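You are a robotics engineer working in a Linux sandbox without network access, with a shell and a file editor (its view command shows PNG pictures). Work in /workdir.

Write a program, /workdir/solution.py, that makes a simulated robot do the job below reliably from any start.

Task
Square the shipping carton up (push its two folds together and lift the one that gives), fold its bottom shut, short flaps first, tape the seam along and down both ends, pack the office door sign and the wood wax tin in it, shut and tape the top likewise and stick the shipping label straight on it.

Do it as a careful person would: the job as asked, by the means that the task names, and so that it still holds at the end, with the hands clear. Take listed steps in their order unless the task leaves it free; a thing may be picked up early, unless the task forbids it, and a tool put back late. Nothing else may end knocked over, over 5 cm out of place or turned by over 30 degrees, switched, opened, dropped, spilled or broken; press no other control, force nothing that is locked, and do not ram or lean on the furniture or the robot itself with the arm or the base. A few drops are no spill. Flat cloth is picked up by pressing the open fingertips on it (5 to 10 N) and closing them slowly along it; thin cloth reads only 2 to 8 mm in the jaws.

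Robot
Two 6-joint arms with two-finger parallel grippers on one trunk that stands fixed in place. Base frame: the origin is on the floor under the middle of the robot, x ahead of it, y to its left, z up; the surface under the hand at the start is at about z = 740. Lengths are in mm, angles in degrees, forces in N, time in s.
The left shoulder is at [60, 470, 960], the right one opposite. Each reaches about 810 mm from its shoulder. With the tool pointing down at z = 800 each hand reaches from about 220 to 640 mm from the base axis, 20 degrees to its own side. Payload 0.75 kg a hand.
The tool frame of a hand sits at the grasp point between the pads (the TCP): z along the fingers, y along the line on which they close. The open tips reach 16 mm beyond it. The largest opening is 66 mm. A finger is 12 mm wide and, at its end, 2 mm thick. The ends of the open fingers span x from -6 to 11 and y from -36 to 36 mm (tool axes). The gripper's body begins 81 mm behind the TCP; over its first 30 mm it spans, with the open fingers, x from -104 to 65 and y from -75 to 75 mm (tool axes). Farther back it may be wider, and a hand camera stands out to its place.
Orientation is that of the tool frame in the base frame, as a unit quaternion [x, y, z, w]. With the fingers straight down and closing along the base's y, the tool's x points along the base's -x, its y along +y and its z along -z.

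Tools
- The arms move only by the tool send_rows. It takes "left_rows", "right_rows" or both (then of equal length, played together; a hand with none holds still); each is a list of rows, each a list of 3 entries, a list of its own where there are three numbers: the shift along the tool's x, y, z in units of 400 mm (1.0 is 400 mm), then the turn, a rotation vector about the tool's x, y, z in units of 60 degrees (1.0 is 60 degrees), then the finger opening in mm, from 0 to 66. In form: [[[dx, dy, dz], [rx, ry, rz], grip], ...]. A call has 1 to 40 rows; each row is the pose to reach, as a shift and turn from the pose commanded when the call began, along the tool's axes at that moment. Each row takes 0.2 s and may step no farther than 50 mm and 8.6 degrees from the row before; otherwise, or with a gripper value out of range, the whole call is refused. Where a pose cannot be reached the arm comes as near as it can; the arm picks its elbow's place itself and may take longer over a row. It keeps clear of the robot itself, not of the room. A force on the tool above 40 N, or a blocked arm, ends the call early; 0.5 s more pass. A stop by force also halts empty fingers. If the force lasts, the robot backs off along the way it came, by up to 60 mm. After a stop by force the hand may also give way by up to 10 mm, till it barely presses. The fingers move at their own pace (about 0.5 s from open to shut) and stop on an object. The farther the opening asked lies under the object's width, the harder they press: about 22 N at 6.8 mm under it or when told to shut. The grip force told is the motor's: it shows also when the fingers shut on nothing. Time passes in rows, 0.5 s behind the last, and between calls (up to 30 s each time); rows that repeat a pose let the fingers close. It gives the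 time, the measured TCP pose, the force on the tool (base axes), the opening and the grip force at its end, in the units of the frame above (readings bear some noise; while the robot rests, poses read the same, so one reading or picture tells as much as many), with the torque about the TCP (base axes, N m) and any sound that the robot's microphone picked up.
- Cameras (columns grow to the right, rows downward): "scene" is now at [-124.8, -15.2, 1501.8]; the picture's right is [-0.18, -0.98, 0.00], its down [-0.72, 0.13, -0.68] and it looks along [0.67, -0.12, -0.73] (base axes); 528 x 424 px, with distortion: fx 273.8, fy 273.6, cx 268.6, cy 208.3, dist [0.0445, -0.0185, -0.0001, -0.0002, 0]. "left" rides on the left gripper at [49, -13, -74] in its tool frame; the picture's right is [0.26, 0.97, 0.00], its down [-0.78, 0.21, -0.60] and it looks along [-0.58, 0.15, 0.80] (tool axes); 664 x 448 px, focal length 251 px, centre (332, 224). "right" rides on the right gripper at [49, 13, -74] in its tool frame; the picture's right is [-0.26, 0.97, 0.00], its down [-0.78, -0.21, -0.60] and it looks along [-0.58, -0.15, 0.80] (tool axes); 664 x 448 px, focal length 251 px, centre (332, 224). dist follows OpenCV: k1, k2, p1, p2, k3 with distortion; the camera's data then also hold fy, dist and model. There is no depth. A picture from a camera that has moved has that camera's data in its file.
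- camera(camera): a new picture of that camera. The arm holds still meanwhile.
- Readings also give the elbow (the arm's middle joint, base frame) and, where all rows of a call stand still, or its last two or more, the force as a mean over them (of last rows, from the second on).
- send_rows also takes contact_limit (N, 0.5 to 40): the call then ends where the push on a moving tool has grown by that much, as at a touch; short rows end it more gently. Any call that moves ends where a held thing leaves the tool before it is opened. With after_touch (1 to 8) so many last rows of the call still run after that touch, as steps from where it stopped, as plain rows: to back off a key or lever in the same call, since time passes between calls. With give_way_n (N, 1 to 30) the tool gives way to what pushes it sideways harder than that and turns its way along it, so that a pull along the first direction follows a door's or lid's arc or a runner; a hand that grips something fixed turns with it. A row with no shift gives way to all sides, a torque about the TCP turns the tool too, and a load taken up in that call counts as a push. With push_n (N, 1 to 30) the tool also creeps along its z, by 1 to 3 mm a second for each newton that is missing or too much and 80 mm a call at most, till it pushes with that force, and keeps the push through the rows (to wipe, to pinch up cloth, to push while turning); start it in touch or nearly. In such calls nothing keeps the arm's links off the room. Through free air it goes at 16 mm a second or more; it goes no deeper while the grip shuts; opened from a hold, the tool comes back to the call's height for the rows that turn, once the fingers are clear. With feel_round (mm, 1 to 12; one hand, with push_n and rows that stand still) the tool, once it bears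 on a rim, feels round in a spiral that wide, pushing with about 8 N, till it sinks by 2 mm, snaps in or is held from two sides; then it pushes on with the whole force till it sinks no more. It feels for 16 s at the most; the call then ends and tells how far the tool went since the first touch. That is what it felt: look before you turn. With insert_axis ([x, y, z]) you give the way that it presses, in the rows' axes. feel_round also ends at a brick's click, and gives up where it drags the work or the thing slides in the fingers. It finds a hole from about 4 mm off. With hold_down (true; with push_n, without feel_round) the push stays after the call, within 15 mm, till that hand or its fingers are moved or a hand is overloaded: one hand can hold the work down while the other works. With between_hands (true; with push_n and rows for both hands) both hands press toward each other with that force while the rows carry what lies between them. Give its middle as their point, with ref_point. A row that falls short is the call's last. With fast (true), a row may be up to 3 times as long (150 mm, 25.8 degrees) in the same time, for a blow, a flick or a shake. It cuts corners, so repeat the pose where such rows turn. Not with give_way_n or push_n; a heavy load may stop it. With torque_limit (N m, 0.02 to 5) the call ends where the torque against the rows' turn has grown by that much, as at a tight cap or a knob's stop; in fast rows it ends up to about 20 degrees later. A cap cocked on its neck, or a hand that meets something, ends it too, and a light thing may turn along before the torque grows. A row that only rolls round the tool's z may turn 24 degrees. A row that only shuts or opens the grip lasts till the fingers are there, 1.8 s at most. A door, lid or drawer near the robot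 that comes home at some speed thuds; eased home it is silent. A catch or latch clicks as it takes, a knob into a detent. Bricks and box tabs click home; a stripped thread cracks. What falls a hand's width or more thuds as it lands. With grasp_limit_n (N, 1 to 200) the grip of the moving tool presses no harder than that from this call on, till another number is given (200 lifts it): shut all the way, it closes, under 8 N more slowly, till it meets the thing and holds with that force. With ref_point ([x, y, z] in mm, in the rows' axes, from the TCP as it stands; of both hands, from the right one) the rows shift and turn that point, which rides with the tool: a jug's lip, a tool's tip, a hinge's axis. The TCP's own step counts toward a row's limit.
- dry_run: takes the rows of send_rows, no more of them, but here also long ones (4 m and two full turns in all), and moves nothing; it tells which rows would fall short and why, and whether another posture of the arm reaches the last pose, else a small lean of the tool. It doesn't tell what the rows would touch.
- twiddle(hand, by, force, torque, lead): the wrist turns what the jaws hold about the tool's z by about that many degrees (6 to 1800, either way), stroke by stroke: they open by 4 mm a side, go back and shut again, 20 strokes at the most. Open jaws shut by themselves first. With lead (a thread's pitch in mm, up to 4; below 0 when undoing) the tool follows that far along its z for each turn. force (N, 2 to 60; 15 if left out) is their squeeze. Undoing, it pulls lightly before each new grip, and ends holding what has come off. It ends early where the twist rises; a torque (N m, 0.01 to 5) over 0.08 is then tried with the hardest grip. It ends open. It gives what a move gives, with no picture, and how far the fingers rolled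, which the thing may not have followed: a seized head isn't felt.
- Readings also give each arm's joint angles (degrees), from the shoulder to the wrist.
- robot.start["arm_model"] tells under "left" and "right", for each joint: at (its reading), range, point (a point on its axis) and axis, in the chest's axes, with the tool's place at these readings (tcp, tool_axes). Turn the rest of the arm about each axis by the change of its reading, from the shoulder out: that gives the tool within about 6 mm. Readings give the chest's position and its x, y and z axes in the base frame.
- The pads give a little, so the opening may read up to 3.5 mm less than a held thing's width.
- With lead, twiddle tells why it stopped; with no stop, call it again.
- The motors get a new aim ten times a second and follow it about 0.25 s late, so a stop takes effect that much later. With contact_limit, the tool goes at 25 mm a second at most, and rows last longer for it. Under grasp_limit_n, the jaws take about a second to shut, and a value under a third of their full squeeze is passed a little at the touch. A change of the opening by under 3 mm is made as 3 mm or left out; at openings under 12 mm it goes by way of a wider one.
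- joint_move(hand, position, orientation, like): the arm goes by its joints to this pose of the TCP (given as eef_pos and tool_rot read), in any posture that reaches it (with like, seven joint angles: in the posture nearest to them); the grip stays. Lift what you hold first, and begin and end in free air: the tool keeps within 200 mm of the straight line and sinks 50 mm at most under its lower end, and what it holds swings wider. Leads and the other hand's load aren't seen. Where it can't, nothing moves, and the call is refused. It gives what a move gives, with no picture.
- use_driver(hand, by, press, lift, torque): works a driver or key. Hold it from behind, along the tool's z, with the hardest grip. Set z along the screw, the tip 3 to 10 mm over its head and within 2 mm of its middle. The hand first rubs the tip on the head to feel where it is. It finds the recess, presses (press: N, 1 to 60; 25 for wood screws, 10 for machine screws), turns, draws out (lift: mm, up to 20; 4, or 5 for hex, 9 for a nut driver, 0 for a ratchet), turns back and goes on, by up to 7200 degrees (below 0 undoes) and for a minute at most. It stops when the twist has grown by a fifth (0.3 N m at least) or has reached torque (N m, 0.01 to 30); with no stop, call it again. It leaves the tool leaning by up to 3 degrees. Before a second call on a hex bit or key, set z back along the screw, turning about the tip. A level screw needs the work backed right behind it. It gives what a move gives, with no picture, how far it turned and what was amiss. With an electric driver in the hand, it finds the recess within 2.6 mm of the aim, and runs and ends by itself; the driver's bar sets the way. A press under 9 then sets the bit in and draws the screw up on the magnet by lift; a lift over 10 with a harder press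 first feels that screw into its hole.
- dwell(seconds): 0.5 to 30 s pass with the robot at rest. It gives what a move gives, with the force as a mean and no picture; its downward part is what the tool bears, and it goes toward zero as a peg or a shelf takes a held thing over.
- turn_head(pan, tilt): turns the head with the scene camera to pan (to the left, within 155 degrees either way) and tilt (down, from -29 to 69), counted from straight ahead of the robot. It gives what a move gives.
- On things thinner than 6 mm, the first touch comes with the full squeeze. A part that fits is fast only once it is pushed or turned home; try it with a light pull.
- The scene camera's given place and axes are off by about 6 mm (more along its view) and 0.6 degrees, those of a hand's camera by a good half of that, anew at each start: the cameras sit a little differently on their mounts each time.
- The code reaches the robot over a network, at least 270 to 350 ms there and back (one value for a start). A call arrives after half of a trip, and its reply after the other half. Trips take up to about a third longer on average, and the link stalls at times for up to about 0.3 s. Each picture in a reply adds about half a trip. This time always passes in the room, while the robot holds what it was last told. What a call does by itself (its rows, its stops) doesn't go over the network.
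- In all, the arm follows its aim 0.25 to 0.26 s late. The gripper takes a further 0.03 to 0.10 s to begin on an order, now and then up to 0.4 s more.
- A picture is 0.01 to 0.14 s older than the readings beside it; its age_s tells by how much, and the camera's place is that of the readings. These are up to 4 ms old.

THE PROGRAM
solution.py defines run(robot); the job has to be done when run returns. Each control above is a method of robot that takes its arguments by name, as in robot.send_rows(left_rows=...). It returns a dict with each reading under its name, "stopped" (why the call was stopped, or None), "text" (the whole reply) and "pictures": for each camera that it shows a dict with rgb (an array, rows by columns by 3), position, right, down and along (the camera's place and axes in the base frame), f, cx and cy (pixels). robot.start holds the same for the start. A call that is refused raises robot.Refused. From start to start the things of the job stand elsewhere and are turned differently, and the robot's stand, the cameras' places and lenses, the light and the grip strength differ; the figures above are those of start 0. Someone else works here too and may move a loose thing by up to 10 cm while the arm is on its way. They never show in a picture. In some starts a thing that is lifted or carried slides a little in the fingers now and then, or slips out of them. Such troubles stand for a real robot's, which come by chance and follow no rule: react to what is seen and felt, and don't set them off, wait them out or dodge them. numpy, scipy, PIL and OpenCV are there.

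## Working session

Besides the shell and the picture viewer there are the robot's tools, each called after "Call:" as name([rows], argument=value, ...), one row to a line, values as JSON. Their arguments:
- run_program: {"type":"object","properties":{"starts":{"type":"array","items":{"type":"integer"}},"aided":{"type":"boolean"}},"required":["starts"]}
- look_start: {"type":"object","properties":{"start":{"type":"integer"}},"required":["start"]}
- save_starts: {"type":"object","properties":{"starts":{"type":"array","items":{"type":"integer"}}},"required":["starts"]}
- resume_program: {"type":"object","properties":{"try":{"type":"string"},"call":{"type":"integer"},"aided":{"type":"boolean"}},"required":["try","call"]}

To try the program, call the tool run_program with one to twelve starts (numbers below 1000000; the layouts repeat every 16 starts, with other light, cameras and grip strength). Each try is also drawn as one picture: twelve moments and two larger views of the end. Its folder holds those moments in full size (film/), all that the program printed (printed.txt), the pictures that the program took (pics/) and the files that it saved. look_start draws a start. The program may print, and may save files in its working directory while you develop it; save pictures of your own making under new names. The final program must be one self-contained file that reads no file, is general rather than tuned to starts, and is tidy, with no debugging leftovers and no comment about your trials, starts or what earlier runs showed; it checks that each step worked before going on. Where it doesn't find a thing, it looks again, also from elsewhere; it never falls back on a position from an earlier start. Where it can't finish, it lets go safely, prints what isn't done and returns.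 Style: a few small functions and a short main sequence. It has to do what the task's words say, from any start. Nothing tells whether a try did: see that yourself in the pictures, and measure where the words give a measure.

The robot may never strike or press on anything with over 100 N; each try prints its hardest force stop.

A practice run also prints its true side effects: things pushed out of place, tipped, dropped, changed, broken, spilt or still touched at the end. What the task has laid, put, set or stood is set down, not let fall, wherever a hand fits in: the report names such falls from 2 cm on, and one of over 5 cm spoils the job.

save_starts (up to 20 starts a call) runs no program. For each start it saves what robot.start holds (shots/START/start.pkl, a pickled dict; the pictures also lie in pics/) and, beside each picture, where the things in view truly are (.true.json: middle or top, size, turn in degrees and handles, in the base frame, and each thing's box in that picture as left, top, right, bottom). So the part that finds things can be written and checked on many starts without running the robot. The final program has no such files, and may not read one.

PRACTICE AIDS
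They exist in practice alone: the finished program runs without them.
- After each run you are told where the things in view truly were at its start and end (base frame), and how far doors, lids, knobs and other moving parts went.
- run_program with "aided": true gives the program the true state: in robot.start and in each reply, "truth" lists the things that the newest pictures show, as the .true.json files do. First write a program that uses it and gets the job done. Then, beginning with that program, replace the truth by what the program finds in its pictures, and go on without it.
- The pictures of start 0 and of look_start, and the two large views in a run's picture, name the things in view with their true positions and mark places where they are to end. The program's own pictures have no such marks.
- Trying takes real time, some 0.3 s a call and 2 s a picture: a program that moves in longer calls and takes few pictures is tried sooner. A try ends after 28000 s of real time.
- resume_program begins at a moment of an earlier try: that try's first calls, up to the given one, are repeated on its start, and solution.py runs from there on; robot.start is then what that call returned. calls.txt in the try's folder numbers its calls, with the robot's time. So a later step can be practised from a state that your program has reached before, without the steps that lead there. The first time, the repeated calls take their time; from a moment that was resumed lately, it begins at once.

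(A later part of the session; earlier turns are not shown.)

```bash
cd /workdir; cat dev/dbg.py; cat dev/m1.py; cat dev/m2.py; cat dev/m3.py; cat dev/mk.py; cat dev/v.sh; cat dev/show.py; cat dev/ov.py; cat dev/fake.py; ls runs | tail -8
```

```text
# ---------------------------------------------------------------- DEV ONLY
import pickle as _pk, base64 as _b64
np.set_printoptions(precision=1, suppress=True, linewidth=170)
class _D: n=0; log={}; out=open('log.txt','w'); pics=[]; bot=None; truth=None; S={}; verbose=True
def P_(*a): print(*a,file=_D.out,flush=True)
def T(name):
    for x in _D.truth or []:
        if x['name']==name: return x
def tstate():
    o=[]
    for x in _D.truth or []:
        n=x['name']
        if n.startswith('shipping carton'):
            n=''.join(w[0] for w in n.split()[2:]) if 'back' not in n else 'B'+''.join(w[0] for w in n.split()[3:])
            if 'now' in x:
                if abs(x['now'])>1: o.append('%s=%.0f'%(n,x['now']))
            elif n=='': o.insert(0,'C%s y%.0f t%s'%([int(v) for v in x['centre']],x['yaw'],x.get('tilt')))
        elif n=='red tape gun' and x.get('tilt',0)+abs(x['centre'][2]-769)>0: o.append('G%s y%.0f t%s'%([int(v) for v in x['centre']],x['yaw'],x.get('tilt')))
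    return ' '.join(sorted(o))
def _mark():
    _D.log[_D.n]=_pk.dumps(({h:a.__dict__ for h,a in _D.bot.arms.items()},_D.S,_D.n))
    _pk.dump(_D.log,open('states.pkl','wb'))
_call=Bot.call
def call(self,name,**a):
    _D.bot=self
    if _D.n and (_D.n not in _D.log or True): _mark()
    r=_call(self,name,**a); _D.n+=1
    if r.get('truth'): _D.truth=r['truth']
    if name=='camera':
        _D.pics.append((_D.n,a['camera'],{k:v for k,v in r['pictures'][a['camera']].items() if k!='rgb'},{h:dict(x.__dict__) for h,x in self.arms.items()},_D.truth))
        _pk.dump(_D.pics,open('pics.pkl','wb')); cv2.imwrite('p%03d_%s.png'%(_D.n,a['camera']),r['pictures'][a['camera']]['rgb'][:,:,::-1])
        P_('#%d pic %s'%(_D.n,a['camera']),tstate()); _mark()
    ex=[l for l in r['text'].split('\n') if not l.startswith(('left_','right_','chest','head','clock','left joints','right joints','taken','stops so','stopped'))]
    if ex: P_('   !',' | '.join(ex)[:300])
    return r
Bot.call=call
_play=Bot.play
def play(self,dense,options):
    r=_play(self,dense,options); _mark()
    s='#%d %.0fs'%(_D.n,self.reply['clock'])
    for h in dense:
        a=self.arms[h]; m=-a.miss()
        s+=' %s%s e%s%s F%s w%.1f'%(h[0].upper(),a.pose[0].round().astype(int),m[:3].round().astype(int),m[3:].round().astype(int),a.force.round().astype(int),a.width)
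    st=self.reply['stopped']
    P_(s,('STOP '+st[11:75]) if st else '',tstate())
    return r
Bot.play=play
def begin(robot):
    st=robot.start; extra=0
    if 'left_eef_pos' not in st:
        st=robot.dwell(seconds=.5); extra=1
        class W:
            start=st
            def __getattr__(s,k): return getattr(r0,k)
        r0=robot; robot=W()
    b=Bot(robot); _D.bot=b; _D.truth=st.get('truth')
    if globals().get('RESUME'):
        arms,S,_D.n=_pk.loads(_b64.b64decode(RESUME)); _D.S.update(S); _D.n+=extra
        for h in HANDS: b.arms[h].__dict__.update(arms[h])
    return b
def cframe():
    c=T('shipping carton inside'); u=bearing(c['yaw']); v=np.cross(Z,u)
    return V(*c['top'][:2],740)+v*45,u,v
def ang():
    for n in ('left wall','right wall','back wall'):
        x=T('shipping carton '+n)
        if x: return x['now'] if n!='back wall' else 180-x['now']
def gun_in_tool(b):
    g=T('red tape gun')
    if not g or 'handles' not in g: return
    p,R=b.right.pose; C=R.T@(V(*g['centre'])-p); H=R.T@(V(*g['handles'][0])-p); d=C-H
    P_('    gun C',C,'H',H,'ang %.1f side %.1f'%(np.degrees(np.arctan2(d[2],abs(d[0]))),np.degrees(np.arcsin(d[1]/norm(d)))),'gf',b.reply.get('right_grasp_force'))
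KNOWN={(415,-100):{'right':(-0.8,0.43,-1.0,1.46,1.9,-1.63),'left':(1.36,1.0,-.15,-3.79,.88,3.93)},
 8:{'left':(.35,-.91,.65,1.13,-2.81,2.28),'right':(.79,-.66,.72,-1.66,-1.16,1.87)},
 12:{'left':(.11,-.2,-1.26,-.23,.18,-1.42),'right':(0,-2.09,1.46,2.06,-2.58,4.48)}}
KNOWN[9]=KNOWN[(415,-100)]
def known(b,s):
    for h,a in b.arms.items(): a.offsets=V(*KNOWN[s][h]); a.adopt(a.sent)
def full():
    for x in _D.truth or []:
        if x['name'].startswith('shipping'): P_('     ',{k:v for k,v in x.items() if k not in('box','moves','shut_open')})
def tpose(name):
    x=T(name); return Pose(*x['centre'][:2],x['yaw'])
def tflat():
    o,u,v=cframe(); return Pose(o[0],o[1],heading(u))
def tgrip(b):
    g=T('red tape gun')
    if g and 'handles' in g:
        p,R=b.right.pose; C=R.T@(V(*g['centre'])-p); H=R.T@(V(*g['handles'][0])-p); d=C-H
        pitch=np.degrees(np.arctan2(d[2],d[0])); A=rot(Y,-pitch)@frame(-Z,-Y); q=-(A@C)
        _D.S['grip']=V(pitch,q[0],q[2])
    return _D.S['grip']
CAMP={'left':V(49,-13,-74),'right':V(49,13,-74)}
def camaxes(h):
    s=1 if h=='left' else -1
    a=unit(V(-.58,.15*s,.8)); r=unit(V(.26*s,.97,0)); r=unit(r-a*(r@a)); return np.column_stack([r,np.cross(a,r),a])
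def dview(h,eye,target,up):
    a=unit(target-eye); r=unit(np.cross(a,up)); R=np.column_stack([r,np.cross(a,r),a])@camaxes(h).T
    return eye-R@CAMP[h],R
def tbox(z=921,near=-40):
    c=T('shipping carton inside')
    if c: return Pose(*c['top'][:2],near+wrap(c['yaw']-near,180),z)
    W={n:T('shipping carton'+n) for n in ('',' back wall',' left wall',' right wall')}
    a,b=(W[''],W[' back wall']) if W[''] and W[' back wall'] else (W[' left wall'],W[' right wall'])
    o=(V(*a['centre'])+V(*b['centre']))/2; yaw=W['']['yaw'] if W[''] else heading(V(*a['centre'])-V(*b['centre']))
    return Pose(o[0],o[1],near+wrap(yaw-near,180),z)
def shift(b,name,goal,size):
    p=tpose(name); R=min((frame(-Z,p.v*s) for s in(1,-1)),key=lambda R:norm(turn_of(R.T@DOWN)))
    b.fly(left=(p(0,0,100),R,66)); b.move(left=(p(0,0,45),)); b.settle('left'); b.picture('left'); b.move(left=(p(0,0,21),),step=10)
    b.move(left=(None,None,0),hold=3); b.move(left=(p(0,0,90),)); b.move(left=(goal(0,0,90),DOWN)); b.move(left=(goal(0,0,35),)); b.settle('left')
    b.move(left=(goal(0,0,22),),step=6); b.move(left=(None,None,66),hold=2); b.move(left=(goal(0,0,120),))
def run(robot):
    b=begin(robot); known(b,9); edge=235
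    g=tpose('red tape gun')
    b.fly(left=(*REST['left'],66),right=(*REST['right'],66)); b.picture('scene')
    shift(b,'office door sign',Pose(330,310,0),0)
    shift(b,'wood wax tin',Pose(300,400,0),0); b.picture('scene')
    things=np.vstack([g.outline(-154,154,-62,62),tpose('label feeder').outline(-60,60,-83,60)])
    for k in range(3):
        flat=tflat(); room=opening_room(flat,things,edge); P_('flat',flat.o,flat.yaw,room)
        if room>12: break
        goal=opening_place(flat,things,edge); P_('goal',goal.o,goal.yaw,opening_room(goal,things,edge))
        drag(b,flat,goal); b.picture('scene')
    square_up(b,flat); b.picture('scene'); full()
def run(robot):
    b=begin(robot); b.picture('scene'); box=tbox(847,-40); P_(box.o,box.yaw)
    shut_long_flaps(b,box); b.picture('scene'); box=tbox(847,-40); P_(box.o,box.yaw)
    gun=tpose('red tape gun'); take_gun(b,gun); b.picture('scene')
    lay_tape(b,box); return_gun(b,gun); b.fly(left=(*REST['left'],66),right=(*REST['right'],66)); b.picture('scene'); full()
def run(robot):
    b=begin(robot); rng=np.random.default_rng(2); data=[]; flat=tflat()
    b.fly(left=(*REST['left'],0),right=(*REST['right'],0))
    for h in HANDS:
      a=b.arms[h]
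      for k in range(5):
        while 1:
            p=flat(rng.uniform(-90,100) if h=='left' else rng.uniform(-50,220),rng.uniform(-90,90),10); R=turn_by(rng.uniform(-1,1,3)*V(40,40,80))@DOWN
            if ease(h,[tip_at(p,R),tip_at(p+Z*80,R),tip_at(p-Z*30,R)])>12: break
        b.fly(**{h:tip_at(p+Z*70,R)}); rec=[]; side=bearing(rng.uniform(0,360))
        for d in (Z*25,-Z*6,-Z*14,-Z*14+side*12,-Z*14-side*12,-Z*20,-Z*8):
            ok=b.move(**{h:tip_at(p+d,R)},step=10,hold=1)
            rec.append((inverse(h,*a.sent,1),inverse(h,*a.raw,1),a.force,V(*b.reply[h+'_ft_torque'])))
            if not ok: rec.pop(); break
        data.append((h,rec)); b.move(**{h:tip_at(p+Z*80,R)})
      b.fly(**{h:(*REST[h],0)})
    _pk.dump(data,open('fr.pkl','wb'))
import sys,glob,pickle,base64,os
# mk.py main.py [run call]
a=sys.argv[1:]
open('/workdir/solution.py','w').write('def run(robot): raise SystemExit("build failed")')
parts=[p for p in open('/workdir/dev/parts.txt').read().split()]
src=''.join(open('/workdir/dev/'+p).read() for p in parts+['dbg.py',a[0]])
if len(a)>1:
    run=sorted(glob.glob('/workdir/runs/'+a[1]+'*'))[-1]
    src+='\nRESUME=%r\n'%base64.b64encode(pickle.load(open(run+'/states.pkl','rb'))[int(a[2])]).decode()
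    print(run)
open('/workdir/solution.py','w').write(src); compile(src,'s','exec')
r=$(ls -d /workdir/runs/$1* | tail -1)
cat $r/log.txt | sed "s/ Bw=[0-9]*//; s/ rw=[0-9]*//; s/ [Bflr]bf=\(89\|9[0-5]\)//g; s/array//g; s/ w0.0//g; s/ w6[56].[0-9]//g; s/\]\[[-0-9 ]*\] F/] F/g; s/np.float64//g; s/ C\[[^t]*t9[01]//; s/'size': \[[^]]*\], //g; s/, 'box': \[[^]]*\]//g; s/ G\[[^t]*t[0-9]*//; s/ lw=88//" | grep -v "pic " | cut -c1-${2:-200}
cat $r/printed.txt | tail -8
import sys,glob,os,pickle,numpy as np
from PIL import Image, ImageDraw
sys.path.insert(0,'/workdir/dev'); from ov import proj
# show.py [run] [slice|n1,n2] [cols] [scale]
a=sys.argv[1:]
runs=sorted(glob.glob('/workdir/runs/*'))
run=runs[-1] if not a or a[0]=='-' else [r for r in runs if a[0] in os.path.basename(r)][-1]
ps=pickle.load(open(run+'/pics.pkl','rb'))
if len(a)>1 and a[1]!='-':
    ps=eval('ps[%s]'%a[1]) if ':' in a[1] else [p for p in ps if p[0] in [int(x) for x in a[1].split(',')]]
cols=int(a[2]) if len(a)>2 else 3; sc=float(a[3]) if len(a)>3 else 0.7
w,h=int(664*sc),int(448*sc)
W=Image.new('RGB',(w*cols,h*((len(ps)+cols-1)//cols)))
for k,(n,name,c,*_) in enumerate(ps):
    im=Image.open(run+'/p%03d_%s.png'%(n,name)).convert('RGB').point(lambda v:255*(v/255)**.8)
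    if name=='scene':
        u,v=proj(c,[[float(os.environ.get('CX',400)),float(os.environ.get('CY',-130)),float(os.environ.get('CZ',880))]])[0]; s=c['f']*float(os.environ.get('ZM',.45))
        im=im.crop((int(u-s),int(v-s*.675),int(u+s),int(v+s*.675)))
    elif c['down'][2]>0: im=im.rotate(180)
    im=im.resize((w,h),Image.LANCZOS)
    ImageDraw.Draw(im).text((3,3),'%d %s'%(n,name),fill=(255,255,0))
    W.paste(im,((k%cols)*w,(k//cols)*h))
W.save('/tmp/m.png'); print(run,len(ps))
import json,numpy as np,cv2,sys
def load(f):
    c=json.load(open(f.replace('.png','.json'))); c={k:(np.array(v) if isinstance(v,list) else v) for k,v in c.items()}
    c['rgb']=cv2.imread(f)[:,:,::-1].copy(); return c
def proj(c,P):
    P=np.atleast_2d(P)-c['position']; x=P@c['right']/(P@c['along']); y=P@c['down']/(P@c['along'])
    if 'dist' in c:
        k1,k2,p1,p2,k3=c['dist']; r=x*x+y*y; s=1+k1*r+k2*r*r+k3*r**3
        x,y=x*s+2*p1*x*y+p2*(r+2*x*x),y*s+p1*(r+2*y*y)+2*p2*x*y
    return np.c_[c['cx']+c['f']*x,c['cy']+c.get('fy',c['f'])*y]
def unproj(c,uv,z):
    uv=np.atleast_2d(uv).astype(float)
    x=(uv[:,0]-c['cx'])/c['f']; y=(uv[:,1]-c['cy'])/c.get('fy',c['f'])
    if 'dist' in c:
        K=np.array([[c['f'],0,c['cx']],[0,c['fy'],c['cy']],[0,0,1]])
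        x,y=cv2.undistortPoints(uv[:,None],K,c['dist'])[:,0].T
    d=np.outer(x,c['right'])+np.outer(y,c['down'])+c['along']
    return c['position']+d*((z-c['position'][2])/d[:,2])[:,None]
def ortho(c,z,x0,x1,y0,y1,s=1):
    X,Y=np.meshgrid(np.arange(x1,x0,-1/s),np.arange(y1,y0,-1/s),indexing='ij')
    uv=proj(c,np.c_[X.ravel(),Y.ravel(),np.full(X.size,z)]).astype(np.float32).reshape(*X.shape,2)
    return cv2.remap(c['rgb'],uv[...,0],uv[...,1],cv2.INTER_CUBIC)
exec(''.join(open('/workdir/dev/'+p).read() for p in ['core.py','motion.py','job.py']))
np.set_printoptions(precision=0,suppress=True,linewidth=160); P_=print
class B:
    def __init__(s): s.paths={h:[] for h in HANDS}
    def move(s,*a,**k):
        for h in HANDS:
            if h in k: s.paths[h]+=[w for w in (k[h] if isinstance(k[h],list) else [k[h]]) if len(w)>1 and w[0] is not None]
    fly=move
    def settle(s,*a,**k): pass
    def picture(s,*a): pass
    def ease(s): return [round(ease(h,s.paths[h])) for h in HANDS]
046_start9
047_start9
048_start9
049_start9
050_start9
051_start9
052_start9
053_start9
```

```bash
cd /workdir; cat dev/cal.py; cat dev/cal2.py; cat dev/lay.py; python3 dev/lay.py 2>&1 | head -60; ls shots/0 shots/0/pics; cat shots/0/pics/000_scene.true.json
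```

```text
import sys,pickle; sys.path.insert(0,'/workdir/dev')
exec(open('/workdir/dev/lib1.py').read())
from ov import proj
from scipy.optimize import least_squares
from scipy.ndimage import map_coordinates, gaussian_filter1d
def moved(c,x):
    R=unrotvec(x[3:]); d=dict(c); d['position']=c['position']+x[:3]
    for k in ('right','down','along'): d[k]=R@c[k]
    return d
def outline(cu,cv):
    S=[]
    S.append(((-110,-45),(-110,45),(-1,0),0 if cu<-110 else 8))
    S.append(((260,-48),(260,48),(1,0),5 if cu>260 else 13))
    for s in (-1,1):
        S.append(((-107,s*55),(-107,s*120),(-1,0),0 if cu<-110 else 8))
        S.append(((257,s*55),(257,s*122),(1,0),5 if cu>260 else 13))
        if cv*s>126: S.append(((-104,s*126.5),(104,s*126.5),(0,s),0)); S.append(((116,s*126.5),(254,s*126.5),(0,s),6))
        else: S.append(((-104,s*126.5),(35,s*126.5),(0,s),4)); S.append(((46,s*126.5),(254,s*126.5),(0,s),13))
    P=[];N=[];K=[]
    for a,b,n,z in S:
        for t in np.linspace(0,1,int(np.hypot(a[0]-b[0],a[1]-b[1])/6)):
            P.append([a[0]+(b[0]-a[0])*t,a[1]+(b[1]-a[1])*t,z]); N.append([*n,0]); K.append(0)
    for s in (-1,1):
        for u in np.arange(50,255,8): P.append([u,s*51,13]); N.append([0,1,0]); K.append(1)
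        for u in np.arange(-100,35,8): P.append([u,s*47.5,10]); N.append([0,1,0]); K.append(1)
        for v in np.arange(58,120,6): P.append([40,s*v,11]); N.append([1,0,0]); K.append(1)
    return np.array(P),np.array(N),np.array(K)
def fit(c,o,u,v,x0=None):
    B=np.column_stack([u,v,Z]); cp=B.T@(c['position']-o)
    P,N,K=outline(*cp[:2]); P=o+P@B.T; N=N@B.T
    im=cv2.GaussianBlur(c['rgb'].astype(np.float32),(0,0),.8); tan=(im[...,0]-im[...,2])/(im[...,0]+im[...,2]+20); lum=np.log(im.mean(2)+5)
    x=np.zeros(6) if x0 is None else x0
    for rad in (40,25,12,6,4,4):
        cc=moved(c,x); a=proj(cc,P); t=proj(cc,P+np.cross(Z,N))-a; n=np.c_[t[:,1],-t[:,0]]; n/=np.linalg.norm(n,axis=1)[:,None]
        n*=np.sign(((proj(cc,P+N)-a)*n).sum(1))[:,None]
        s=np.arange(-rad-5,rad+5.1,.5); q=a[:,None]+n[:,None]*s[None,:,None]
        f=lambda I:map_coordinates(I,[q[...,1],q[...,0]],order=1,cval=np.nan)
        T_,L=f(tan),f(lum); g=-gaussian_filter1d(T_,2,axis=1,order=1)*4
        inn,out=np.roll(T_,8,1),np.roll(T_,-8,1)
        g=np.where((inn>.15)&(out<.0)&(np.roll(L,-8,1)>3.9),g,0)
        val=gaussian_filter1d(L,3,axis=1,order=2)*60*((inn>.15)&(out>.15))
        sc=np.nan_to_num(np.where(K[:,None]==0,g,val*(rad<=6)))[:,10:-10]; k=sc.argmax(1); ok=(sc.max(1)>.1)&(k>0)&(k<sc.shape[1]-1)&((P-cc['position'])@cc['along']>50)
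        m=a+n*s[10:-10][k][:,None]
        res=lambda x:np.r_[((proj(moved(c,x),P[ok])-m[ok])*n[ok]).sum(1),x[:3]/10,x[3:]/5]
        r=least_squares(res,x,loss='cauchy',f_scale=max(rad/6,.6)); x=r.x
    e=res(x)[:-6]; J=r.jac
    return x,(np.abs(e)<1).sum(),np.median(np.abs(e)) if len(e) else 9,np.sqrt(np.diag(np.linalg.inv(J.T@J))),(P[ok],m[ok],n[ok],e)
if __name__=='__main__':
  for st in (8,12,9):
    start,out=pickle.load(open(f'/workdir/runs/011_start{st}/cal.pkl','rb'))
    tr=start['truth']; a=V(*T(tr,'shipping carton left top flap')['centre'])+V(*T(tr,'shipping carton left bottom flap')['centre']); bb=V(*T(tr,'shipping carton back wall')['centre'])
    u=bb-a/2; u[2]=0; u=unit(u); v=np.cross(Z,u); o=(a/2+u*35+bb-u*150)/2; o[2]=740
    D=[]
    for h,c,r in out:
        if h=='scene': continue
        x,n,e,sd,obs=fit(c,o,u,v)
        tcp=np.array(r[h+'_eef_pos']); dt=c['position']+x[:3]+unrotvec(x[3:])@(tcp-c['position'])-tcp
        q=r[h+'_joint angles']; D.append((h,c,r,x,n,obs))
        if st==12: print(h[0],np.array([q[0],q[1],*q[3:]]).round().astype(int),'tcp',dt,'rot',x[3:],n,'%.2f'%e,'sd %.1f'%sd[:3].max())
    pickle.dump(D,open(f'/tmp/cal{st}.pkl','wb'))
import sys; sys.path.insert(0,'/workdir/dev')
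from cal import *
def grav(h,q):
    def U(q):
        s=SG[h]; R=rot(Z,s*q[0])@rot(Y,q[1]); e=R@V(60,0,300); R2=R@rot(Y,q[2]-90); w=e+R2@V(300,0,0); p,Rt=fk(h,q); p=p-SH[h]
        return 9.81e-3*(.8*(e*.75)[2]+.32*(e+R2@V(100,0,0))[2]+.5*(e+R2@V(250,0,0))[2]+.12*(w+Rt[:,2]*46)[2]+.95*(p-Rt[:,2]*105-Rt[:,0]*15)[2])
    return np.array([-(U(q+d*.01)-U(q))/np.radians(.01) for d in np.eye(6)])
def pred(h,r,x,c):
    p,R=np.array(r[h+'_eef_pos']),Rot.from_quat(r[h+'_tool_rot']).as_matrix()
    q=r[h+'_joint angles']; q=V(q[0],q[1],*q[3:])
    p0,R0=fk(h,q); p1,R1=fk(h,q+x[:6]+x[12:18]*grav(h,q))
    D=R1@R0.T; Dm=D@R@unrotvec(x[9:12])@R.T
    cp=p+(p1-p0)+D@(c['position']-p+R@x[6:9])
    return np.r_[cp-c['position'],rotvec(Dm)]
if __name__=='__main__':
  for st in (8,12,9):
    start,out=pickle.load(open(f'/workdir/runs/011_start{st}/cal.pkl','rb'))
    tr=start['truth']; a=V(*T(tr,'shipping carton left top flap')['centre'])+V(*T(tr,'shipping carton left bottom flap')['centre']); bb=V(*T(tr,'shipping carton back wall')['centre'])
    u=bb-a/2; u[2]=0; u=unit(u); v=np.cross(Z,u); o=(a/2+u*35+bb-u*150)/2; o[2]=740
    for h in HANDS:
        D=[list(d) for d in pickle.load(open(f'/tmp/cal{st}.pkl','rb')) if d[0]==h]
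        x=np.zeros(18); sig=np.r_[[5]*6,[3]*3,[.4]*3,[.01,.2,.2,1,1,2]]
        good=[d for d in D if np.abs(d[3][3:]).max()<8 and np.abs(d[3][:3]).max()<25]
        for it in range(2):
            res=lambda x:np.r_[np.concatenate([(pred(h,d[2],x,d[1])-d[3])/V(1,1,1,.2,.2,.2) for d in good]),x/sig]
            x=least_squares(res,x,loss='soft_l1').x
            if it==0:
                for d in D: d[3],d[4]=fit(d[1],o,u,v,pred(h,d[2],x,d[1]))[:2]
                good=[d for d in D if np.abs((d[3]-pred(h,d[2],x,d[1]))[3:]).max()<3]
        e=np.array([pred(h,d[2],x,d[1])-d[3] for d in good])
        with np.printoptions(precision=2): print(st,h,len(good),'off',x[:6],'cam',x[6:12],'k',x[12:],'\n     rms',e.std(0))
        pickle.dump((x,good),open(f'/tmp/calfit{st}{h}.pkl','wb'))
import json,glob,numpy as np,cv2
W=[]
for s in range(16):
    th={}
    for f in glob.glob(f'/workdir/shots/{s}/pics/*.true.json'):
        t=json.load(open(f))
        for x in (t if isinstance(t,list) else t['things']): th[x['name']]=x
    k=.36; im=np.full((260,400,3),255,np.uint8)
    P=lambda x,y:(int((400-y)*k),int((850-x)*k))
    def rect(c,sz,yaw,col,off=(0,0)):
        u=np.array([np.cos(np.radians(yaw)),np.sin(np.radians(yaw))]); v=np.array([-u[1],u[0]]); c=np.array(c[:2])+u*off[0]+v*off[1]
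        cv2.polylines(im,[np.array([P(*(c+u*a*sz[0]/2+v*b*sz[1]/2)) for a,b in((1,1),(1,-1),(-1,-1),(-1,1))])],True,col,1,cv2.LINE_AA)
    for x in range(200,900,100): cv2.line(im,P(x,400),P(x,-720),(230,230,230))
    for y in range(-700,500,100): cv2.line(im,P(850,y),P(130,y),(230,230,230) if y else (170,170,170))
    cv2.circle(im,P(60,470),int(590*k),(200,200,255)); cv2.circle(im,P(60,470),int(737*k),(200,200,255)); cv2.circle(im,P(60,-470),int(590*k),(200,255,200)); cv2.circle(im,P(60,-470),int(737*k),(200,255,200))
    for n,x in th.items():
        if n=='shipping carton': rect(x['centre'],(370,253),x['yaw'],(30,120,180),(75,0))
        elif 'size' in x and 'centre' in x: rect(x['centre'],x['size'],x['yaw'],(0,0,200) if 'gun' in n else (0,0,0))
    import sys; sys.path.insert(0,'/workdir/dev'); from ov import load,unproj
    c=load(f'/workdir/shots/{s}/pics/000_scene.png'); I=c['rgb'].astype(float); m=((I[...,2]>I[...,0]*1.15)&(I[...,2]>60)&(I[...,2]<235)).astype(np.uint8)
    m=cv2.morphologyEx(m,cv2.MORPH_OPEN,np.ones((3,3)))
    for u in range(0,528,4):
        r=np.nonzero(m[:,u])[0]
        if len(r):
            p=unproj(c,[u,r[-1]+.5],740)[0]
            if p[0]<600: cv2.circle(im,P(*p[:2]),1,(255,0,0))
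    cv2.putText(im,str(s),(3,14),0,.5,(0,0,0)); im[0]=0; im[:,0]=0; W.append(im)
cv2.imwrite('/tmp/m.png',np.vstack([np.hstack(W[i:i+4]) for i in range(0,16,4)]))
shots/0:
pics
start.pkl

shots/0/pics:
000_left.json
000_left.png
000_left.true.json
000_right.json
000_right.png
000_right.true.json
000_scene.json
000_scene.png
000_scene.true.json
{"time_s": 0.0, "things": [{"name": "office door sign", "centre": [359.0, 60.0, 752.0], "size": [150.0, 45.0, 24.0], "yaw": -93.0, "tilt": 0, "foot_top_z": [740.0, 764.0], "box": [190, 252, 240, 272]}, {"name": "shipping carton inside", "top": [462.0, -139.0, 818.0], "size": [208.0, 138.0], "yaw": -120.0}, {"name": "wood wax tin", "centre": [353.0, 209.0, 753.0], "size": [54.0, 54.0, 26.0], "yaw": -148.0, "tilt": 0, "foot_top_z": [740.0, 766.0], "box": [155, 261, 175, 281]}, {"name": "shipping label", "centre": [562.0, 62.0, 815.0], "size": [76.0, 114.0, 0.0], "yaw": -76.0, "tilt": 0, "foot_top_z": [814.0, 816.0], "box": [194, 188, 225, 216]}, {"name": "shipping carton back bottom flap", "centre": [349.0, -246.0, 751.0], "handles": [[305.0, -262.0, 751.0]], "moves": "turns", "axis": [-0.5, -0.86, 0.0], "pivot": [382.0, -266.0, 751.0], "now": 0.0, "shut_open": [90.0, 0.0], "box": [276, 232, 346, 271]}, {"name": "shipping carton back wall", "centre": [425.0, -291.0, 751.0], "moves": "turns", "axis": [-0.86, 0.5, 0.0], "pivot": [370.0, -386.0, 749.0], "now": 178.0, "shut_open": [90.0, 0.0], "box": [281, 211, 352, 251]}, {"name": "shipping carton front bottom flap", "centre": [424.0, -117.0, 742.0], "handles": [[416.0, -71.0, 742.0]], "moves": "turns", "axis": [0.5, 0.86, 0.0], "pivot": [457.0, -136.0, 742.0], "now": 0.0, "shut_open": [90.0, 0.0], "box": [234, 233, 295, 258]}, {"name": "shipping carton left bottom flap", "centre": [445.0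, -88.0, 748.0], "handles": [[407.0, -94.0, 749.0]], "moves": "turns", "axis": [-0.5, -0.86, 0.03], "pivot": [478.0, -108.0, 748.0], "now": 0.0, "shut_open": [90.0, 0.0], "box": [234, 220, 282, 249]}, {"name": "shipping carton back top flap", "centre": [502.0, -336.0, 751.0], "handles": [[528.0, -351.0, 751.0]], "moves": "turns", "axis": [0.5, 0.86, 0.0], "pivot": [469.0, -317.0, 751.0], "now": 0.0, "shut_open": [90.0, 0.0], "box": [292, 198, 354, 227]}, {"name": "shipping carton left wall", "centre": [519.0, -131.0, 748.0], "moves": "turns", "axis": [-0.86, 0.5, 0.0], "pivot": [481.0, -196.0, 749.0], "now": 2.0, "shut_open": [90.0, 0.0], "box": [242, 203, 290, 232]}, {"name": "label feeder", "centre": [587.0, 68.0, 777.0], "size": [120.0, 118.0, 75.0], "yaw": -76.0, "tilt": 0, "foot_top_z": [740.0, 815.0], "box": [187, 182, 230, 225]}, {"name": "shipping carton front top flap", "centre": [578.0, -206.0, 742.0], "handles": [[603.0, -221.0, 742.0]], "moves": "turns", "axis": [-0.5, -0.86, 0.0], "pivot": [545.0, -187.0, 742.0], "now": 0.0, "shut_open": [90.0, 0.0]}, {"name": "shipping carton left top flap", "centre": [592.0, -174.0, 748.0], "handles": [[618.0, -189.0, 748.0]], "moves": "turns", "axis": [0.5, 0.86, -0.03], "pivot": [559.0, -155.0, 748.0], "now": 0.0, "shut_open": [90.0, 0.0], "box": [253, 190, 294, 212]}, {"name": "red tape gun", "centre": [443.0, -514.0, 769.0], "size": [307.0, 125.0, 58.0], "yaw": 5.0, "tilt": 0, "foot_top_z": [740.0, 798.0], "handles": [[351.0, -539.0, 769.0]], "box": [353, 177, 411, 251]}, {"name": "leaflet", "centre": [779.0, -286.0, 873.0], "size": [420.0, 193.0, 265.0], "yaw": -99.0, "tilt": 0, "foot_top_z": [740.0, 1005.0], "box": [239, 103, 352, 183]}]}
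```

```bash
cd /workdir; dev/v.sh 053 260; CX=360 CY=-90 CZ=860 ZM=.35 python3 dev/show.py 053 - 3 .7
```

```text
[350. -95. 847.] -44.0
#358 770s L[392  -9 963] e[ -3  -2 -22] F[ 4 -5  1] R[ 275 -207  982] e[  0   0 -10] F[3 1 0]  Btf=-22 ftf=-10 ltf=82 rtf=80
#359 772s L[428  16 971] e[ -3  -2 -21] F[ 4 -4 -1] R[ 270 -208  983] e[ 0  0 -9] F[2 2 0]  Btf=-22 ftf=-10 ltf=82 rtf=80
#360 774s L[446   4 893] e[ 3  5 -6] F[1 0 0] R[ 259 -193  896] e[ 2 -3 -3] F[0 0 2]  Btf=-22 ftf=-10 ltf=82 rtf=80
#361 775s L[441   0 893] e[-2  1 -7] F[-1  2  2] R[ 255 -190  896] e[-2 -1 -3] F[-1 -2  1]  Btf=-22 ftf=-10 ltf=82 rtf=80
#362 778s L[410 -37 905] e[17 15 -6] F[ 0 10  2] R[ 303 -145  904] e[-4 -7 -7] F[-6 -7  0]  Btf=12 ftf=17 ltf=83 lw=89 rtf=80
#363 780s L[424 -30 906] e[-3 -5  6] F[0 2 4] R[ 334 -136  903] e[-2  3  3] F[ 2 -2  4] STOP row 6 (right hand): the force on the tool passed its limit at 43 Btf=15 ftf=21 ltf=83 lw=89 rtf=81
#364 783s L[424 -31 905] e[-3 -5  6] F[-2  4  2] R[ 340 -132  899] e[-2  3  3] F[-2 -3  3] STOP row 11 (right hand): the force on the tool passed its limit at 4 Btf=18 ftf=25 ltf=84 lw=89 rtf=82
#365 788s L[362 -57 865] e[22  1 22] F[5 0 6] R[ 350 -121  859] e[-10  11  17] F[-8 -5 14]  Btf=77 ftf=90 ltf=90 lw=89 rtf=90
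#367 791s L[319 -50 872] e[15  0  6] F[ 6 -3  2] w44.8  Btf=69 ftf=90 ltf=90 lw=89 rtf=90
#368 792s L[311 -50 868] e[8 0 3] F[ 5 -3  2] w44.8  Btf=75 ftf=90 ltf=90 lw=89 rtf=90
#369 793s L[302 -50 865] e[-1  0 -1] F[ 6 -4  1] w44.8  Btf=79 ftf=90 ltf=90 lw=89 rtf=90
#371 796s L[293 -48 851] e[ -5 -11  22] F[ 3  1 15] w44.5  Btf=90 ftf=90 ltf=90 lw=89 rtf=90
#372 798s R[ 396 -182  973] e[-5  4 -6] F[ 0  1 -2]  Btf=90 ftf=90 ltf=90 lw=89 rtf=90
[377. -85. 847.] -30.0
#375 805s R[ 471 -379  873] e[ -4   2 -11] F[ 4  0 -2] w55.9  Btf=90 ftf=90 lw=89 rtf=90
#376 808s R[ 456 -464  863] e[ -3   3 -10] F[ 3  0 -1] w55.9  Btf=90 ftf=90 lw=89 rtf=90
#377 810s R[ 458 -465  796] e[-1  2 -2] F[0 1 1] w55.9  Btf=90 ftf=90 lw=89 rtf=90
#378 811s R[ 459 -466  797] e[-1  1 -1] F[0 1 1] w55.9  Btf=90 ftf=90 lw=89 rtf=90
#379 812s R[ 459 -468  797] e[-1 -1 -1] F[-1  0  1] w55.9  Btf=90 ftf=90 lw=89 rtf=90
#380 813s R[ 460 -469  797] e[ 0 -2 -1] F[1 0 0] w55.9  Btf=90 ftf=90 lw=89 rtf=90
#381 815s R[ 458 -470  764] e[-2 -3  1] F[-1 -1  1] w55.9  Btf=90 ftf=90 lw=89 rtf=90
#382 817s R[ 457 -470  763] e[-2 -3  0] F[-1  0  0] w22.0  Btf=90 ftf=90 lw=89 rtf=90
#383 820s R[ 454 -466  825] e[ 3 -2  4] F[1 0 0] STOP row 5 (right hand): the held thing left the tool; the commanded  Btf=90 ftf=89 lw=89 rtf=90
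#386 826s R[ 558 -367  931] e[ -4  -3 -10] F[-3  0  1]  Btf=88 ftf=87 lw=89 rtf=90
#387 830s R[ 583 -281 1061] e[ -1  -3 -13] F[-4 -1 -1]  Btf=88 ftf=85 lw=89 rtf=90
#388 831s R[ 578 -269 1085] e[ -1  -3 -13] F[-4 -1 -1]  Btf=88 ftf=85 lw=89 rtf=90
    sent = {h: [self.arms[h].sent] + [self.arms[h].command(p, R) for p, R, _ in d] for h, d in dense.items()}
                                      ~~~~~~~~~~~~~~~~~~~~^^^^^^
  File "solution.py", line 184, in command
    p, R = self.shifted((p, R), -1)
           ~~~~~~~~~~~~^^^^^^^^^^^^
  File "solution.py", line 176, in shifted
    raise Trouble('the %s hand cannot reach %s' % (self.hand, pose[0].round()))
<run_path>.Trouble: the right hand cannot reach [ 587. -145.  966.]
/workdir/runs/053_start9 6
```

View /tmp/m.png

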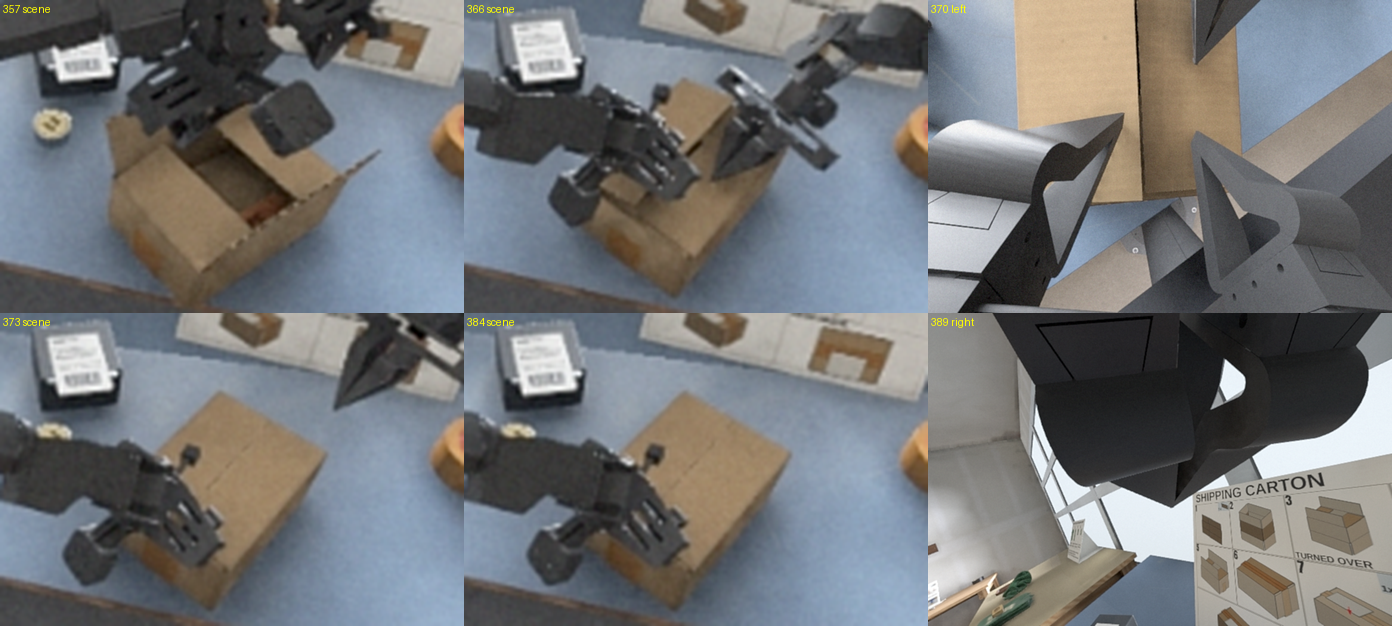

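```bash
cd /workdir; dev/v.sh 052 220 | sed -n 14,34p; echo; dev/v.sh 030 220 | tail -22; echo; dev/v.sh 031 220 | head -20
```

```text
#317 689s L[451 132 832] e[-9 10 -9] F[-1  3  5] STOP row 1 (left hand): the force on the tool passed its limit at 44  Btf=-22 ftf=-12 ltf=7 rtf=8
#318 690s L[458 125 840] e[-1  2 -1] F[-3  3  1]  Btf=-22 ftf=-12 ltf=7 rtf=2
#319 691s L[460 121 841] e[ 1 -1  1] F[0 2 0]  Btf=-22 ftf=-12 ltf=7 rtf=2
#320 694s L[463 113 832] e[ 1 -2  0] F[0 2 3] STOP row 9 (left hand): the force on the tool passed its limit at 51  Btf=-22 ftf=-12 ltf=7 rtf=4
#321 696s L[462 114 832] e[ 0 -2  0] F[-4  2  2]  Btf=-22 ftf=-12 ltf=7 rtf=3
#322 698s L[436 137 979] e[ -4  -5 -11] F[ 0  0 -3]  Btf=-22 ftf=-12 ltf=7 rtf=2
#323 701s L[363  -8 971] e[ 1  1 -1] F[-4  5 -1]  Btf=-22 ftf=-12 ltf=7 rtf=2
#324 703s L[365 -12 873] e[ 3 -3  6] F[ 0 -1  2]  Btf=-22 ftf=-12 ltf=7 rtf=2
#325 704s L[363  -8 860] e[ 1  1 -7] F[ 2 -3  1]  Btf=-22 ftf=-12 ltf=7 rtf=2
#328 708s L[395 -14 802] e[2 1 0] F[ 1 -1  1]  Btf=-22 ftf=-12 ltf=7 rtf=2
#330 710s L[394 -15 764] e[ 1  0 -1] F[ 1 -1  1]  Btf=-22 ftf=-12 ltf=7 rtf=2
{'name': 'office door sign', 'centre': [335.0, -21.0, 759.0], 'yaw': -109.0, 'tilt': 0, 'foot_top_z': [747.0, 771.0]} {'name': 'wood wax tin', 'centre': [440.0, 142.0, 753.0], 'yaw': 62.0, 'tilt': 0, 'foot_top_z': [740.0
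#333 713s L[397 -15 767] e[4 0 2] F[0 2 5] w62.3  Btf=-22 ftf=-12 ltf=7 rtf=1
#334 718s L[356  -9 955] e[ -7   0 -22] F[ 0  0 -2] w62.7  Btf=-22 ftf=-12 ltf=7 rtf=1
{'name': 'office door sign', 'centre': [320.0, -17.0, 759.0], 'yaw': -105.0, 'tilt': 0, 'foot_top_z': [747.0, 771.0]} {'name': 'wood wax tin', 'centre': [440.0, 142.0, 753.0], 'yaw': 62.0, 'tilt': 0, 'foot_top_z': [740.0
#337 724s L[ 249  379 1017] e[ 0 -3 -3] F[ 2 -1  1]  ftf=-12 ltf=7 rtf=1
#338 725s L[ 230  398 1007] e[ 0 -2 -3] F[ 2 -1  1]  ftf=-12 ltf=7 rtf=1
#340 729s L[ 350  263 1031] e[-2  4 -7] F[-3  1 -1] w55.9 R[ 331 -135  960] e[-1 -5 -7] F[-1 -3  0] w55.9  Btf=-22 ftf=-12 ltf=7 rtf=1
#341 734s L[395  82 957] e[  0   4 -10] F[-4  5 -2] w55.9 R[ 331 -135  960] e[-1 -4 -7] F[-2 -2  0] w55.9  Btf=-22 ftf=-12 ltf=7 rtf=1
#342 735s L[396  81 888] e[ 0  3 -5] F[ 0 -2  1] w55.9 R[ 332 -134  890] e[ 0 -4 -3] F[1 1 1] w55.9  Btf=-22 ftf=-12 ltf=7 rtf=1
#343 736s L[395  81 888] e[-1  3 -5] F[-3  3 -1] w55.9 R[ 332 -132  889] e[ 0 -2 -4] F[-2 -2  0] w55.9  Btf=-22 ftf=-12 ltf=7 rtf=1

#129 248s L[292  -6 971] e[-3  0 11] F[-1  1  2] R[ 399 -110  963] e[ 3 -6  3] F[5 2 1]  Bbf=-1 Btf=-6 fbf=-1 lbf=48 ltf=9 lw=90 rbf=55
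#130 250s L[292  -9 937] e[-2 -3 18] F[-1  0  9] R[ 399 -112  932] e[ 4 -8 13] F[2 0 0]  Bbf=-1 Btf=-6 fbf=-1 lbf=86 ltf=9 lw=89 rbf=75
    tips [([-69. ,  -4.1,   7.8]), ([78.8, -3. ,  2.7])]
#131 252s L[290  -5 912] e[-1 -2 13] F[ 1 -4  3] R[ 400 -111  919] e[ 1 -4 20] F[1 0 7]  Bbf=-1 Btf=-6 fbf=-1 ftf=2 lbf=111 ltf=9 lw=89 rbf=105
    tips [([-73.6,  -2.3, -17.2]), ([ 78.7,  -1. , -10.4])]
#132 253s L[287   1 895] e[-1  0  7] F[ 3 -5  4] R[ 403 -112  910] e[ 0 -1 22] F[0 1 6]  Bbf=-1 Btf=-7 fbf=-1 ftf=2 lbf=129 ltf=9 lw=89 rbf=129
    tips [([-80.1,  -0.6, -34.7]), ([ 81.3,   0. , -20. ])]
#133 254s L[285   6 883] e[2 1 4] F[ 3 -7  2] R[ 401 -112  899] e[-5  2 19] F[-1  3  4]  Bbf=-1 Btf=-7 fbf=-1 ftf=2 lbf=140 ltf=9 lw=89 rbf=143
    tips [([-85.6,   1.9, -46.3]), ([ 80.6,  -1.6, -30.9])]
#134 256s L[283   8 881] e[5 0 7] F[ 5 -8  4] R[ 404 -114  892] e[-7  5 18] F[-2  2  4]  Btf=-7 fbf=-1 ftf=2 lbf=150 ltf=9 lw=89 rbf=147
    tips [([-87.9,   2.6, -48.8]), ([ 83.7,  -1.2, -37.7])]
#135 257s L[281  11 880] e[ 7 -2 13] F[ 7 -9  6] R[ 407 -115  889] e[-9  8 21] F[-3  2  8]  Btf=-7 ftf=2 lbf=156 ltf=9 lw=87 rbf=149
    tips [([-91.3,   2.9, -49.4]), ([ 85.6,   0.6, -40.5])]
#138 260s L[286   3 995] e[-1  3  6] F[-4  6 -2] R[ 403 -118  987] e[ 0 -7 -2] F[ 0  0 -2]  Btf=-6 ftf=1 lbf=88 ltf=9 lw=92 rbf=86
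#141 267s L[291  -7 930] e[-3  0 11] F[ 0 -1  2] R[ 399 -111  934] e[ 4 -7 15] F[0 0 1]  Btf=-6 ftf=1 lbf=88 ltf=9 lw=92 rbf=86
#142 269s L[287   2 889] e[0 1 2] F[ 3 -6  1] R[ 402 -112  906] e[-1 -2 19] F[-1  0  5]  Btf=-6 ftf=1 lbf=132 ltf=9 lw=92 rbf=134
#143 270s L[281  11 880] e[ 7 -2 13] F[ 6 -8  7] R[ 407 -115  889] e[-9  8 22] F[-2  3  9]  Bbf=1 Btf=-6 ftf=2 lbf=156 ltf=9 lw=90 rbf=148
    tips [([-91.2,   2.7, -49.3]), ([ 86.1,   0.3, -40.5])]
Bbf=2 Btf=-6 ftf=2 lbf=156 ltf=9 lw=90 rbf=149
#145 293s L[286   4 995] e[-1  3  6] F[-2  5 -2] R[ 403 -117  987] e[ 1 -6 -2] F[ 0  0 -2]  Bbf=1 Btf=-6 ftf=1 ltf=9 lw=92

left [(8.24234334033909), (1.9647546420470121)] [  66.2   20.4   95.3  -27.5   31.6 -137.4]
right [(29.572502405297627), (8.572502405297627)] [36.2 30.6 78.3 37.7 81.6 70. ]
#146 295s L[ 287    2 1065] e[0 1 5] F[-2  6 -2] R[ 404 -116 1069] e[ 2 -6 10] F[-4 -5 -2]  Bbf=1 Btf=-6 ftf=1 ltf=9 lw=92
#147 299s L[ 382   51 1058] e[-1 -4 -2] F[ 3 -3  0] R[ 307 -162 1067] e[ 1 -2  8] F[3 3 1]  Bbf=1 Btf=-6 ftf=1 ltf=9 lw=92
#148 301s L[381  54 998] e[-2  0 10] F[0 0 0] R[ 305 -165 1004] e[ 0 -4 16] F[0 0 2]  Bbf=1 Btf=-6 ftf=1 ltf=9 lw=92
#149 302s L[382  54 988] e[-1 -1  1] F[0 0 3] R[ 306 -163  993] e[ 1 -3  5] F[-1 -2  1]  Bbf=1 Btf=-6 ftf=1 ltf=9 lw=92
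#151 304s L[371  45 983] e[ 5  8 -5] F[-1  5  0] R[ 322 -146  990] e[ 0 -3  3] F[-4 -3  0]  Bbf=2 Btf=-6 ftf=1 ltf=9 lw=90
    tips [([-37.2,  90.2,  52.9]), ([ 37.5, -83.4,  60.9])]
#152 305s L[364  35 982] e[11 13 -3] F[-1  7  2] R[ 335 -133  989] e[ 0 -4  4] F[-5 -5  3]  Bbf=12 Btf=-5 fbf=9 ftf=1 ltf=9 lw=87
    tips [([-35.3,  78.1,  52.7]), ([ 38. , -64.1,  59.6])]
#153 307s L[354  21 978] e[13 12  2] F[-1  8  4] R[ 348 -118  983] e[ 0 -4  7] F[-5 -5  4]  Bbf=27 Btf=-5 fbf=22 ftf=1 ltf=9 lw=87
    tips [([-33.3,  61. ,  48.8]), ([ 37.6, -45.2,  53. ])]
#154 308s L[348  11 968] e[18 12  6] F[2 6 7] R[ 356 -108  970] e[-1 -3  9] F[-4 -5  6]  Bbf=44 Btf=-5 fbf=33 ftf=1 ltf=9 lw=87
    tips [([-30.3,  50.2,  38.2]), ([ 36.2, -32.3,  40.4])]
#155 310s L[341   0 954] e[16  7 11] F[3 3 8] R[ 362 -101  951] e[-1 -2  9] F[-4 -3  6]  Bbf=68 Btf=-3 fbf=53 ftf=-1 ltf=9 lw=87
    tips [([-27.7,  36.9,  24.5]), ([ 35.7, -22.6,  21.9])]
#156 311s L[337  -6 936] e[13  3 14] F[2 0 7] R[365 -97 934] e[ 1  1 12] F[ 0 -1  5]  Bbf=87 Btf=-4 fbf=76 ltf=9 lw=87
    tips [([-27. ,  29.8,   7.2]), ([ 35.4, -17.5,   4.7])]
#158 313s L[337  -6 928] e[12  1 12] F[ 3 -2  6] R[365 -96 931] e[ 2  2 15] F[ 1 -1  9]  Btf=-4 fbf=87 ltf=9 lw=87
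    tips [([-26.9,  29. ,  -1.5]), ([ 35.1, -16.5,   1.2])]
```

```bash
cd /workdir; dev/v.sh 052 220 | sed -n 35,60p; cat runs/052_start9/log.txt | grep "pic" | tail -8 | cut -c1-200
```

```text
#344 738s L[396  82 888] e[ 0  3 -5] F[-3  5  0] w2.7 R[ 331 -133  889] e[-1 -2 -4] F[-2 -3  3] w2.7  Btf=-22 ftf=-12 ltf=3
#345 743s L[262  -6 903] e[ 1  4 -6] F[-2  7 -2] w2.7 R[ 427 -153  901] e[-1 -3 -8] F[-3 -5 -2] w2.7  Btf=-22 ftf=-12 ltf=3
#346 745s L[263  -8 890] e[1 2 0] F[-2  3  2] w2.7 R[ 431 -154  889] e[ 2 -4 -1] F[-1 -2 10] w2.7  Btf=-22 ftf=-12 ltf=2
#347 747s L[263 -10 888] e[ 1  0 -2] F[ 1 -1  1] w39.5 R[ 430 -151  886] e[ 1 -1 -4] F[0 0 1] w39.5  Btf=-22 ftf=-12 ltf=7
#348 748s L[262  -9 950] e[  1   1 -17] F[ 1  1 -2] w39.5 R[ 427 -151  947] e[ -1  -1 -20] F[ 1  0 -2] w39.5  Btf=-22 ftf=-12 ltf=7
[352. -89. 847.] -41.0
#350 750s L[247   5 967] e[  2   1 -18] F[ 3 -6  1] R[ 457 -185  968] e[ -2  -3 -17] F[-2 -1 -2]  Btf=-22 ftf=-12 ltf=7
#351 752s L[246   6 906] e[ 1  2 -4] F[0 0 2] R[ 460 -185  905] e[ 1 -2 -5] F[0 1 2]  Btf=-22 ftf=-12 ltf=7
#352 753s L[245   6 905] e[ 1  2 -5] F[-1  2  0] R[ 459 -185  904] e[ 0 -3 -6] F[0 0 0]  Btf=-22 ftf=-12 ltf=7
#353 759s L[288 -35 808] e[  9 -10  15] F[  7 -12  12] R[ 419 -132  808] e[-7 21 15] F[-3  4 14]  Btf=-30 ftf=-10 ltf=150 rtf=143
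#355 763s L[279 -23 973] e[  2   1 -22] F[ 1  0 -2] R[ 424 -153  978] e[ -4   2 -17] F[ 0  1 -2]  Btf=-22 ftf=-10 ltf=82 rtf=80
[350. -95. 847.] -44.0
#357 771s L[428  15 971] e[ -3  -2 -21] F[ 3 -5  0] R[ 269 -207  983] e[ 0  0 -9] F[ 3  1 -1]  Btf=-22 ftf=-10 ltf=82 rtf=80
#358 772s L[436  11 894] e[ 1  4 -6] F[1 0 2] R[ 266 -200  898] e[ 1 -3 -2] F[0 0 2]  Btf=-22 ftf=-10 ltf=82 rtf=80
#359 774s L[432  10 892] e[-3  3 -8] F[-1  3  0] R[ 263 -198  897] e[-2 -1 -3] F[-2 -1  1]  Btf=-22 ftf=-10 ltf=82 rtf=80
#360 778s L[410 -21 907] e[-1 -4  6] F[-2  5  1] R[ 347 -139  902] e[-1  3  2] F[ 0 -1  4] STOP row 21 (right hand): the force on the tool passed its limit at 4 Btf=15 ftf=22 ltf=84 lw=89 rtf=81
#361 782s L[409 -24 904] e[-1 -4  6] F[-2  4  1] R[ 349 -137  901] e[-1  3  2] F[-2 -3  5] STOP row 12 (right hand): the force on the tool passed its limit at 4 Btf=18 ftf=25 ltf=84 lw=89 rtf=82
#363 787s L[324 -46 878] e[21  3 13] F[5 0 4] w43.3  Btf=67 ftf=35 ltf=88 lw=90 rtf=88
#364 788s L[313 -50 874] e[10  0  8] F[2 4 5] w43.7  Btf=71 ftf=34 ltf=88 lw=90 rtf=88
#365 789s L[304 -53 869] e[ 1 -3  3] F[4 0 5] w43.7  Btf=76 ftf=34 ltf=89 lw=90 rtf=89
#367 792s L[297 -53 851] e[ -2 -16  22] F[ 1  1 16] w44.8  Btf=90 ftf=32 ltf=90 lw=90 rtf=90
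#368 794s R[ 397 -182  973] e[-4  4 -6] F[ 0  1 -1]  Btf=90 ftf=16 ltf=90 lw=90 rtf=90
[344.5 -79.5 847. ] 5.0
#371 801s R[ 471 -379  873] e[ -4   2 -12] F[ 3  0 -2] w55.9  Btf=90 ftf=16 ltf=90 lw=90 rtf=90
#372 804s R[ 456 -464  863] e[ -3   3 -10] F[ 3  0 -1] w55.9  Btf=90 ftf=16 ltf=90 lw=90 rtf=90
#373 806s R[ 457 -465  795] e[-2  2 -3] F[-1  0  0] w55.9  Btf=90 ftf=16 ltf=90 lw=90 rtf=90
#339 pic scene C[290, -4, 792] y73 t90 ftf=-12 lbf=90 ltf=7 lw=88 rtf=1 rw=88
#349 pic scene Bbf=90 Btf=-22 Bw=92 C[301, -147, 792] y139 t90 fbf=90 ftf=-12 lbf=90 ltf=7 lw=88 rbf=90 rw=88
#354 pic scene Bbf=90 Btf=-31 Bw=92 C[301, -150, 792] y138 t90 fbf=90 ftf=-10 lbf=90 ltf=150 lw=88 rbf=90 rtf=143 rw=88
#356 pic scene Bbf=90 Btf=-22 Bw=92 C[297, -150, 792] y136 t90 fbf=90 ftf=-10 lbf=90 ltf=82 lw=88 rbf=90 rtf=80 rw=88
#362 pic scene Bbf=90 Btf=18 Bw=91 C[340, -149, 792] y151 t90 fbf=90 ftf=25 lbf=90 ltf=84 lw=89 rbf=90 rtf=82 rw=89
#366 pic left Btf=77 Bw=90 C[351, -158, 792] y-176 t90 ftf=33 lbf=90 ltf=89 lw=90 rtf=89 rw=90
#369 pic scene Btf=90 Bw=90 C[351, -156, 792] y-175 t90 ftf=16 lbf=90 ltf=90 lw=90 rtf=90 rw=90
#380 pic scene Btf=90 Bw=90 C[351, -156, 792] y-175 t90 G[508, -444, 1017] y8 t18 ftf=16 lbf=90 ltf=90 lw=90 rtf=90 rw=90
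```

```bash
cd /workdir; ls runs/053_start9 runs/053_start9/film; grep -n -i "stop\|force" runs/053_start9/calls.txt | tail -12 | cut -c1-420; grep "!" runs/053_start9/log.txt | cut -c1-400
```

```text
runs/053_start9:
calls.txt
film
film.png
log.txt
p357_scene.png
p366_scene.png
p370_left.png
p373_scene.png
p384_scene.png
p389_right.png
pics
pics.pkl
printed.txt
solution.py
states.pkl

runs/053_start9/film:
00_647s.png
01_687s.png
02_724s.png
03_724s.png
04_763s.png
05_763s.png
06_764s.png
07_788s.png
08_798s.png
09_798s.png
10_820s.png
11_832s.png
```

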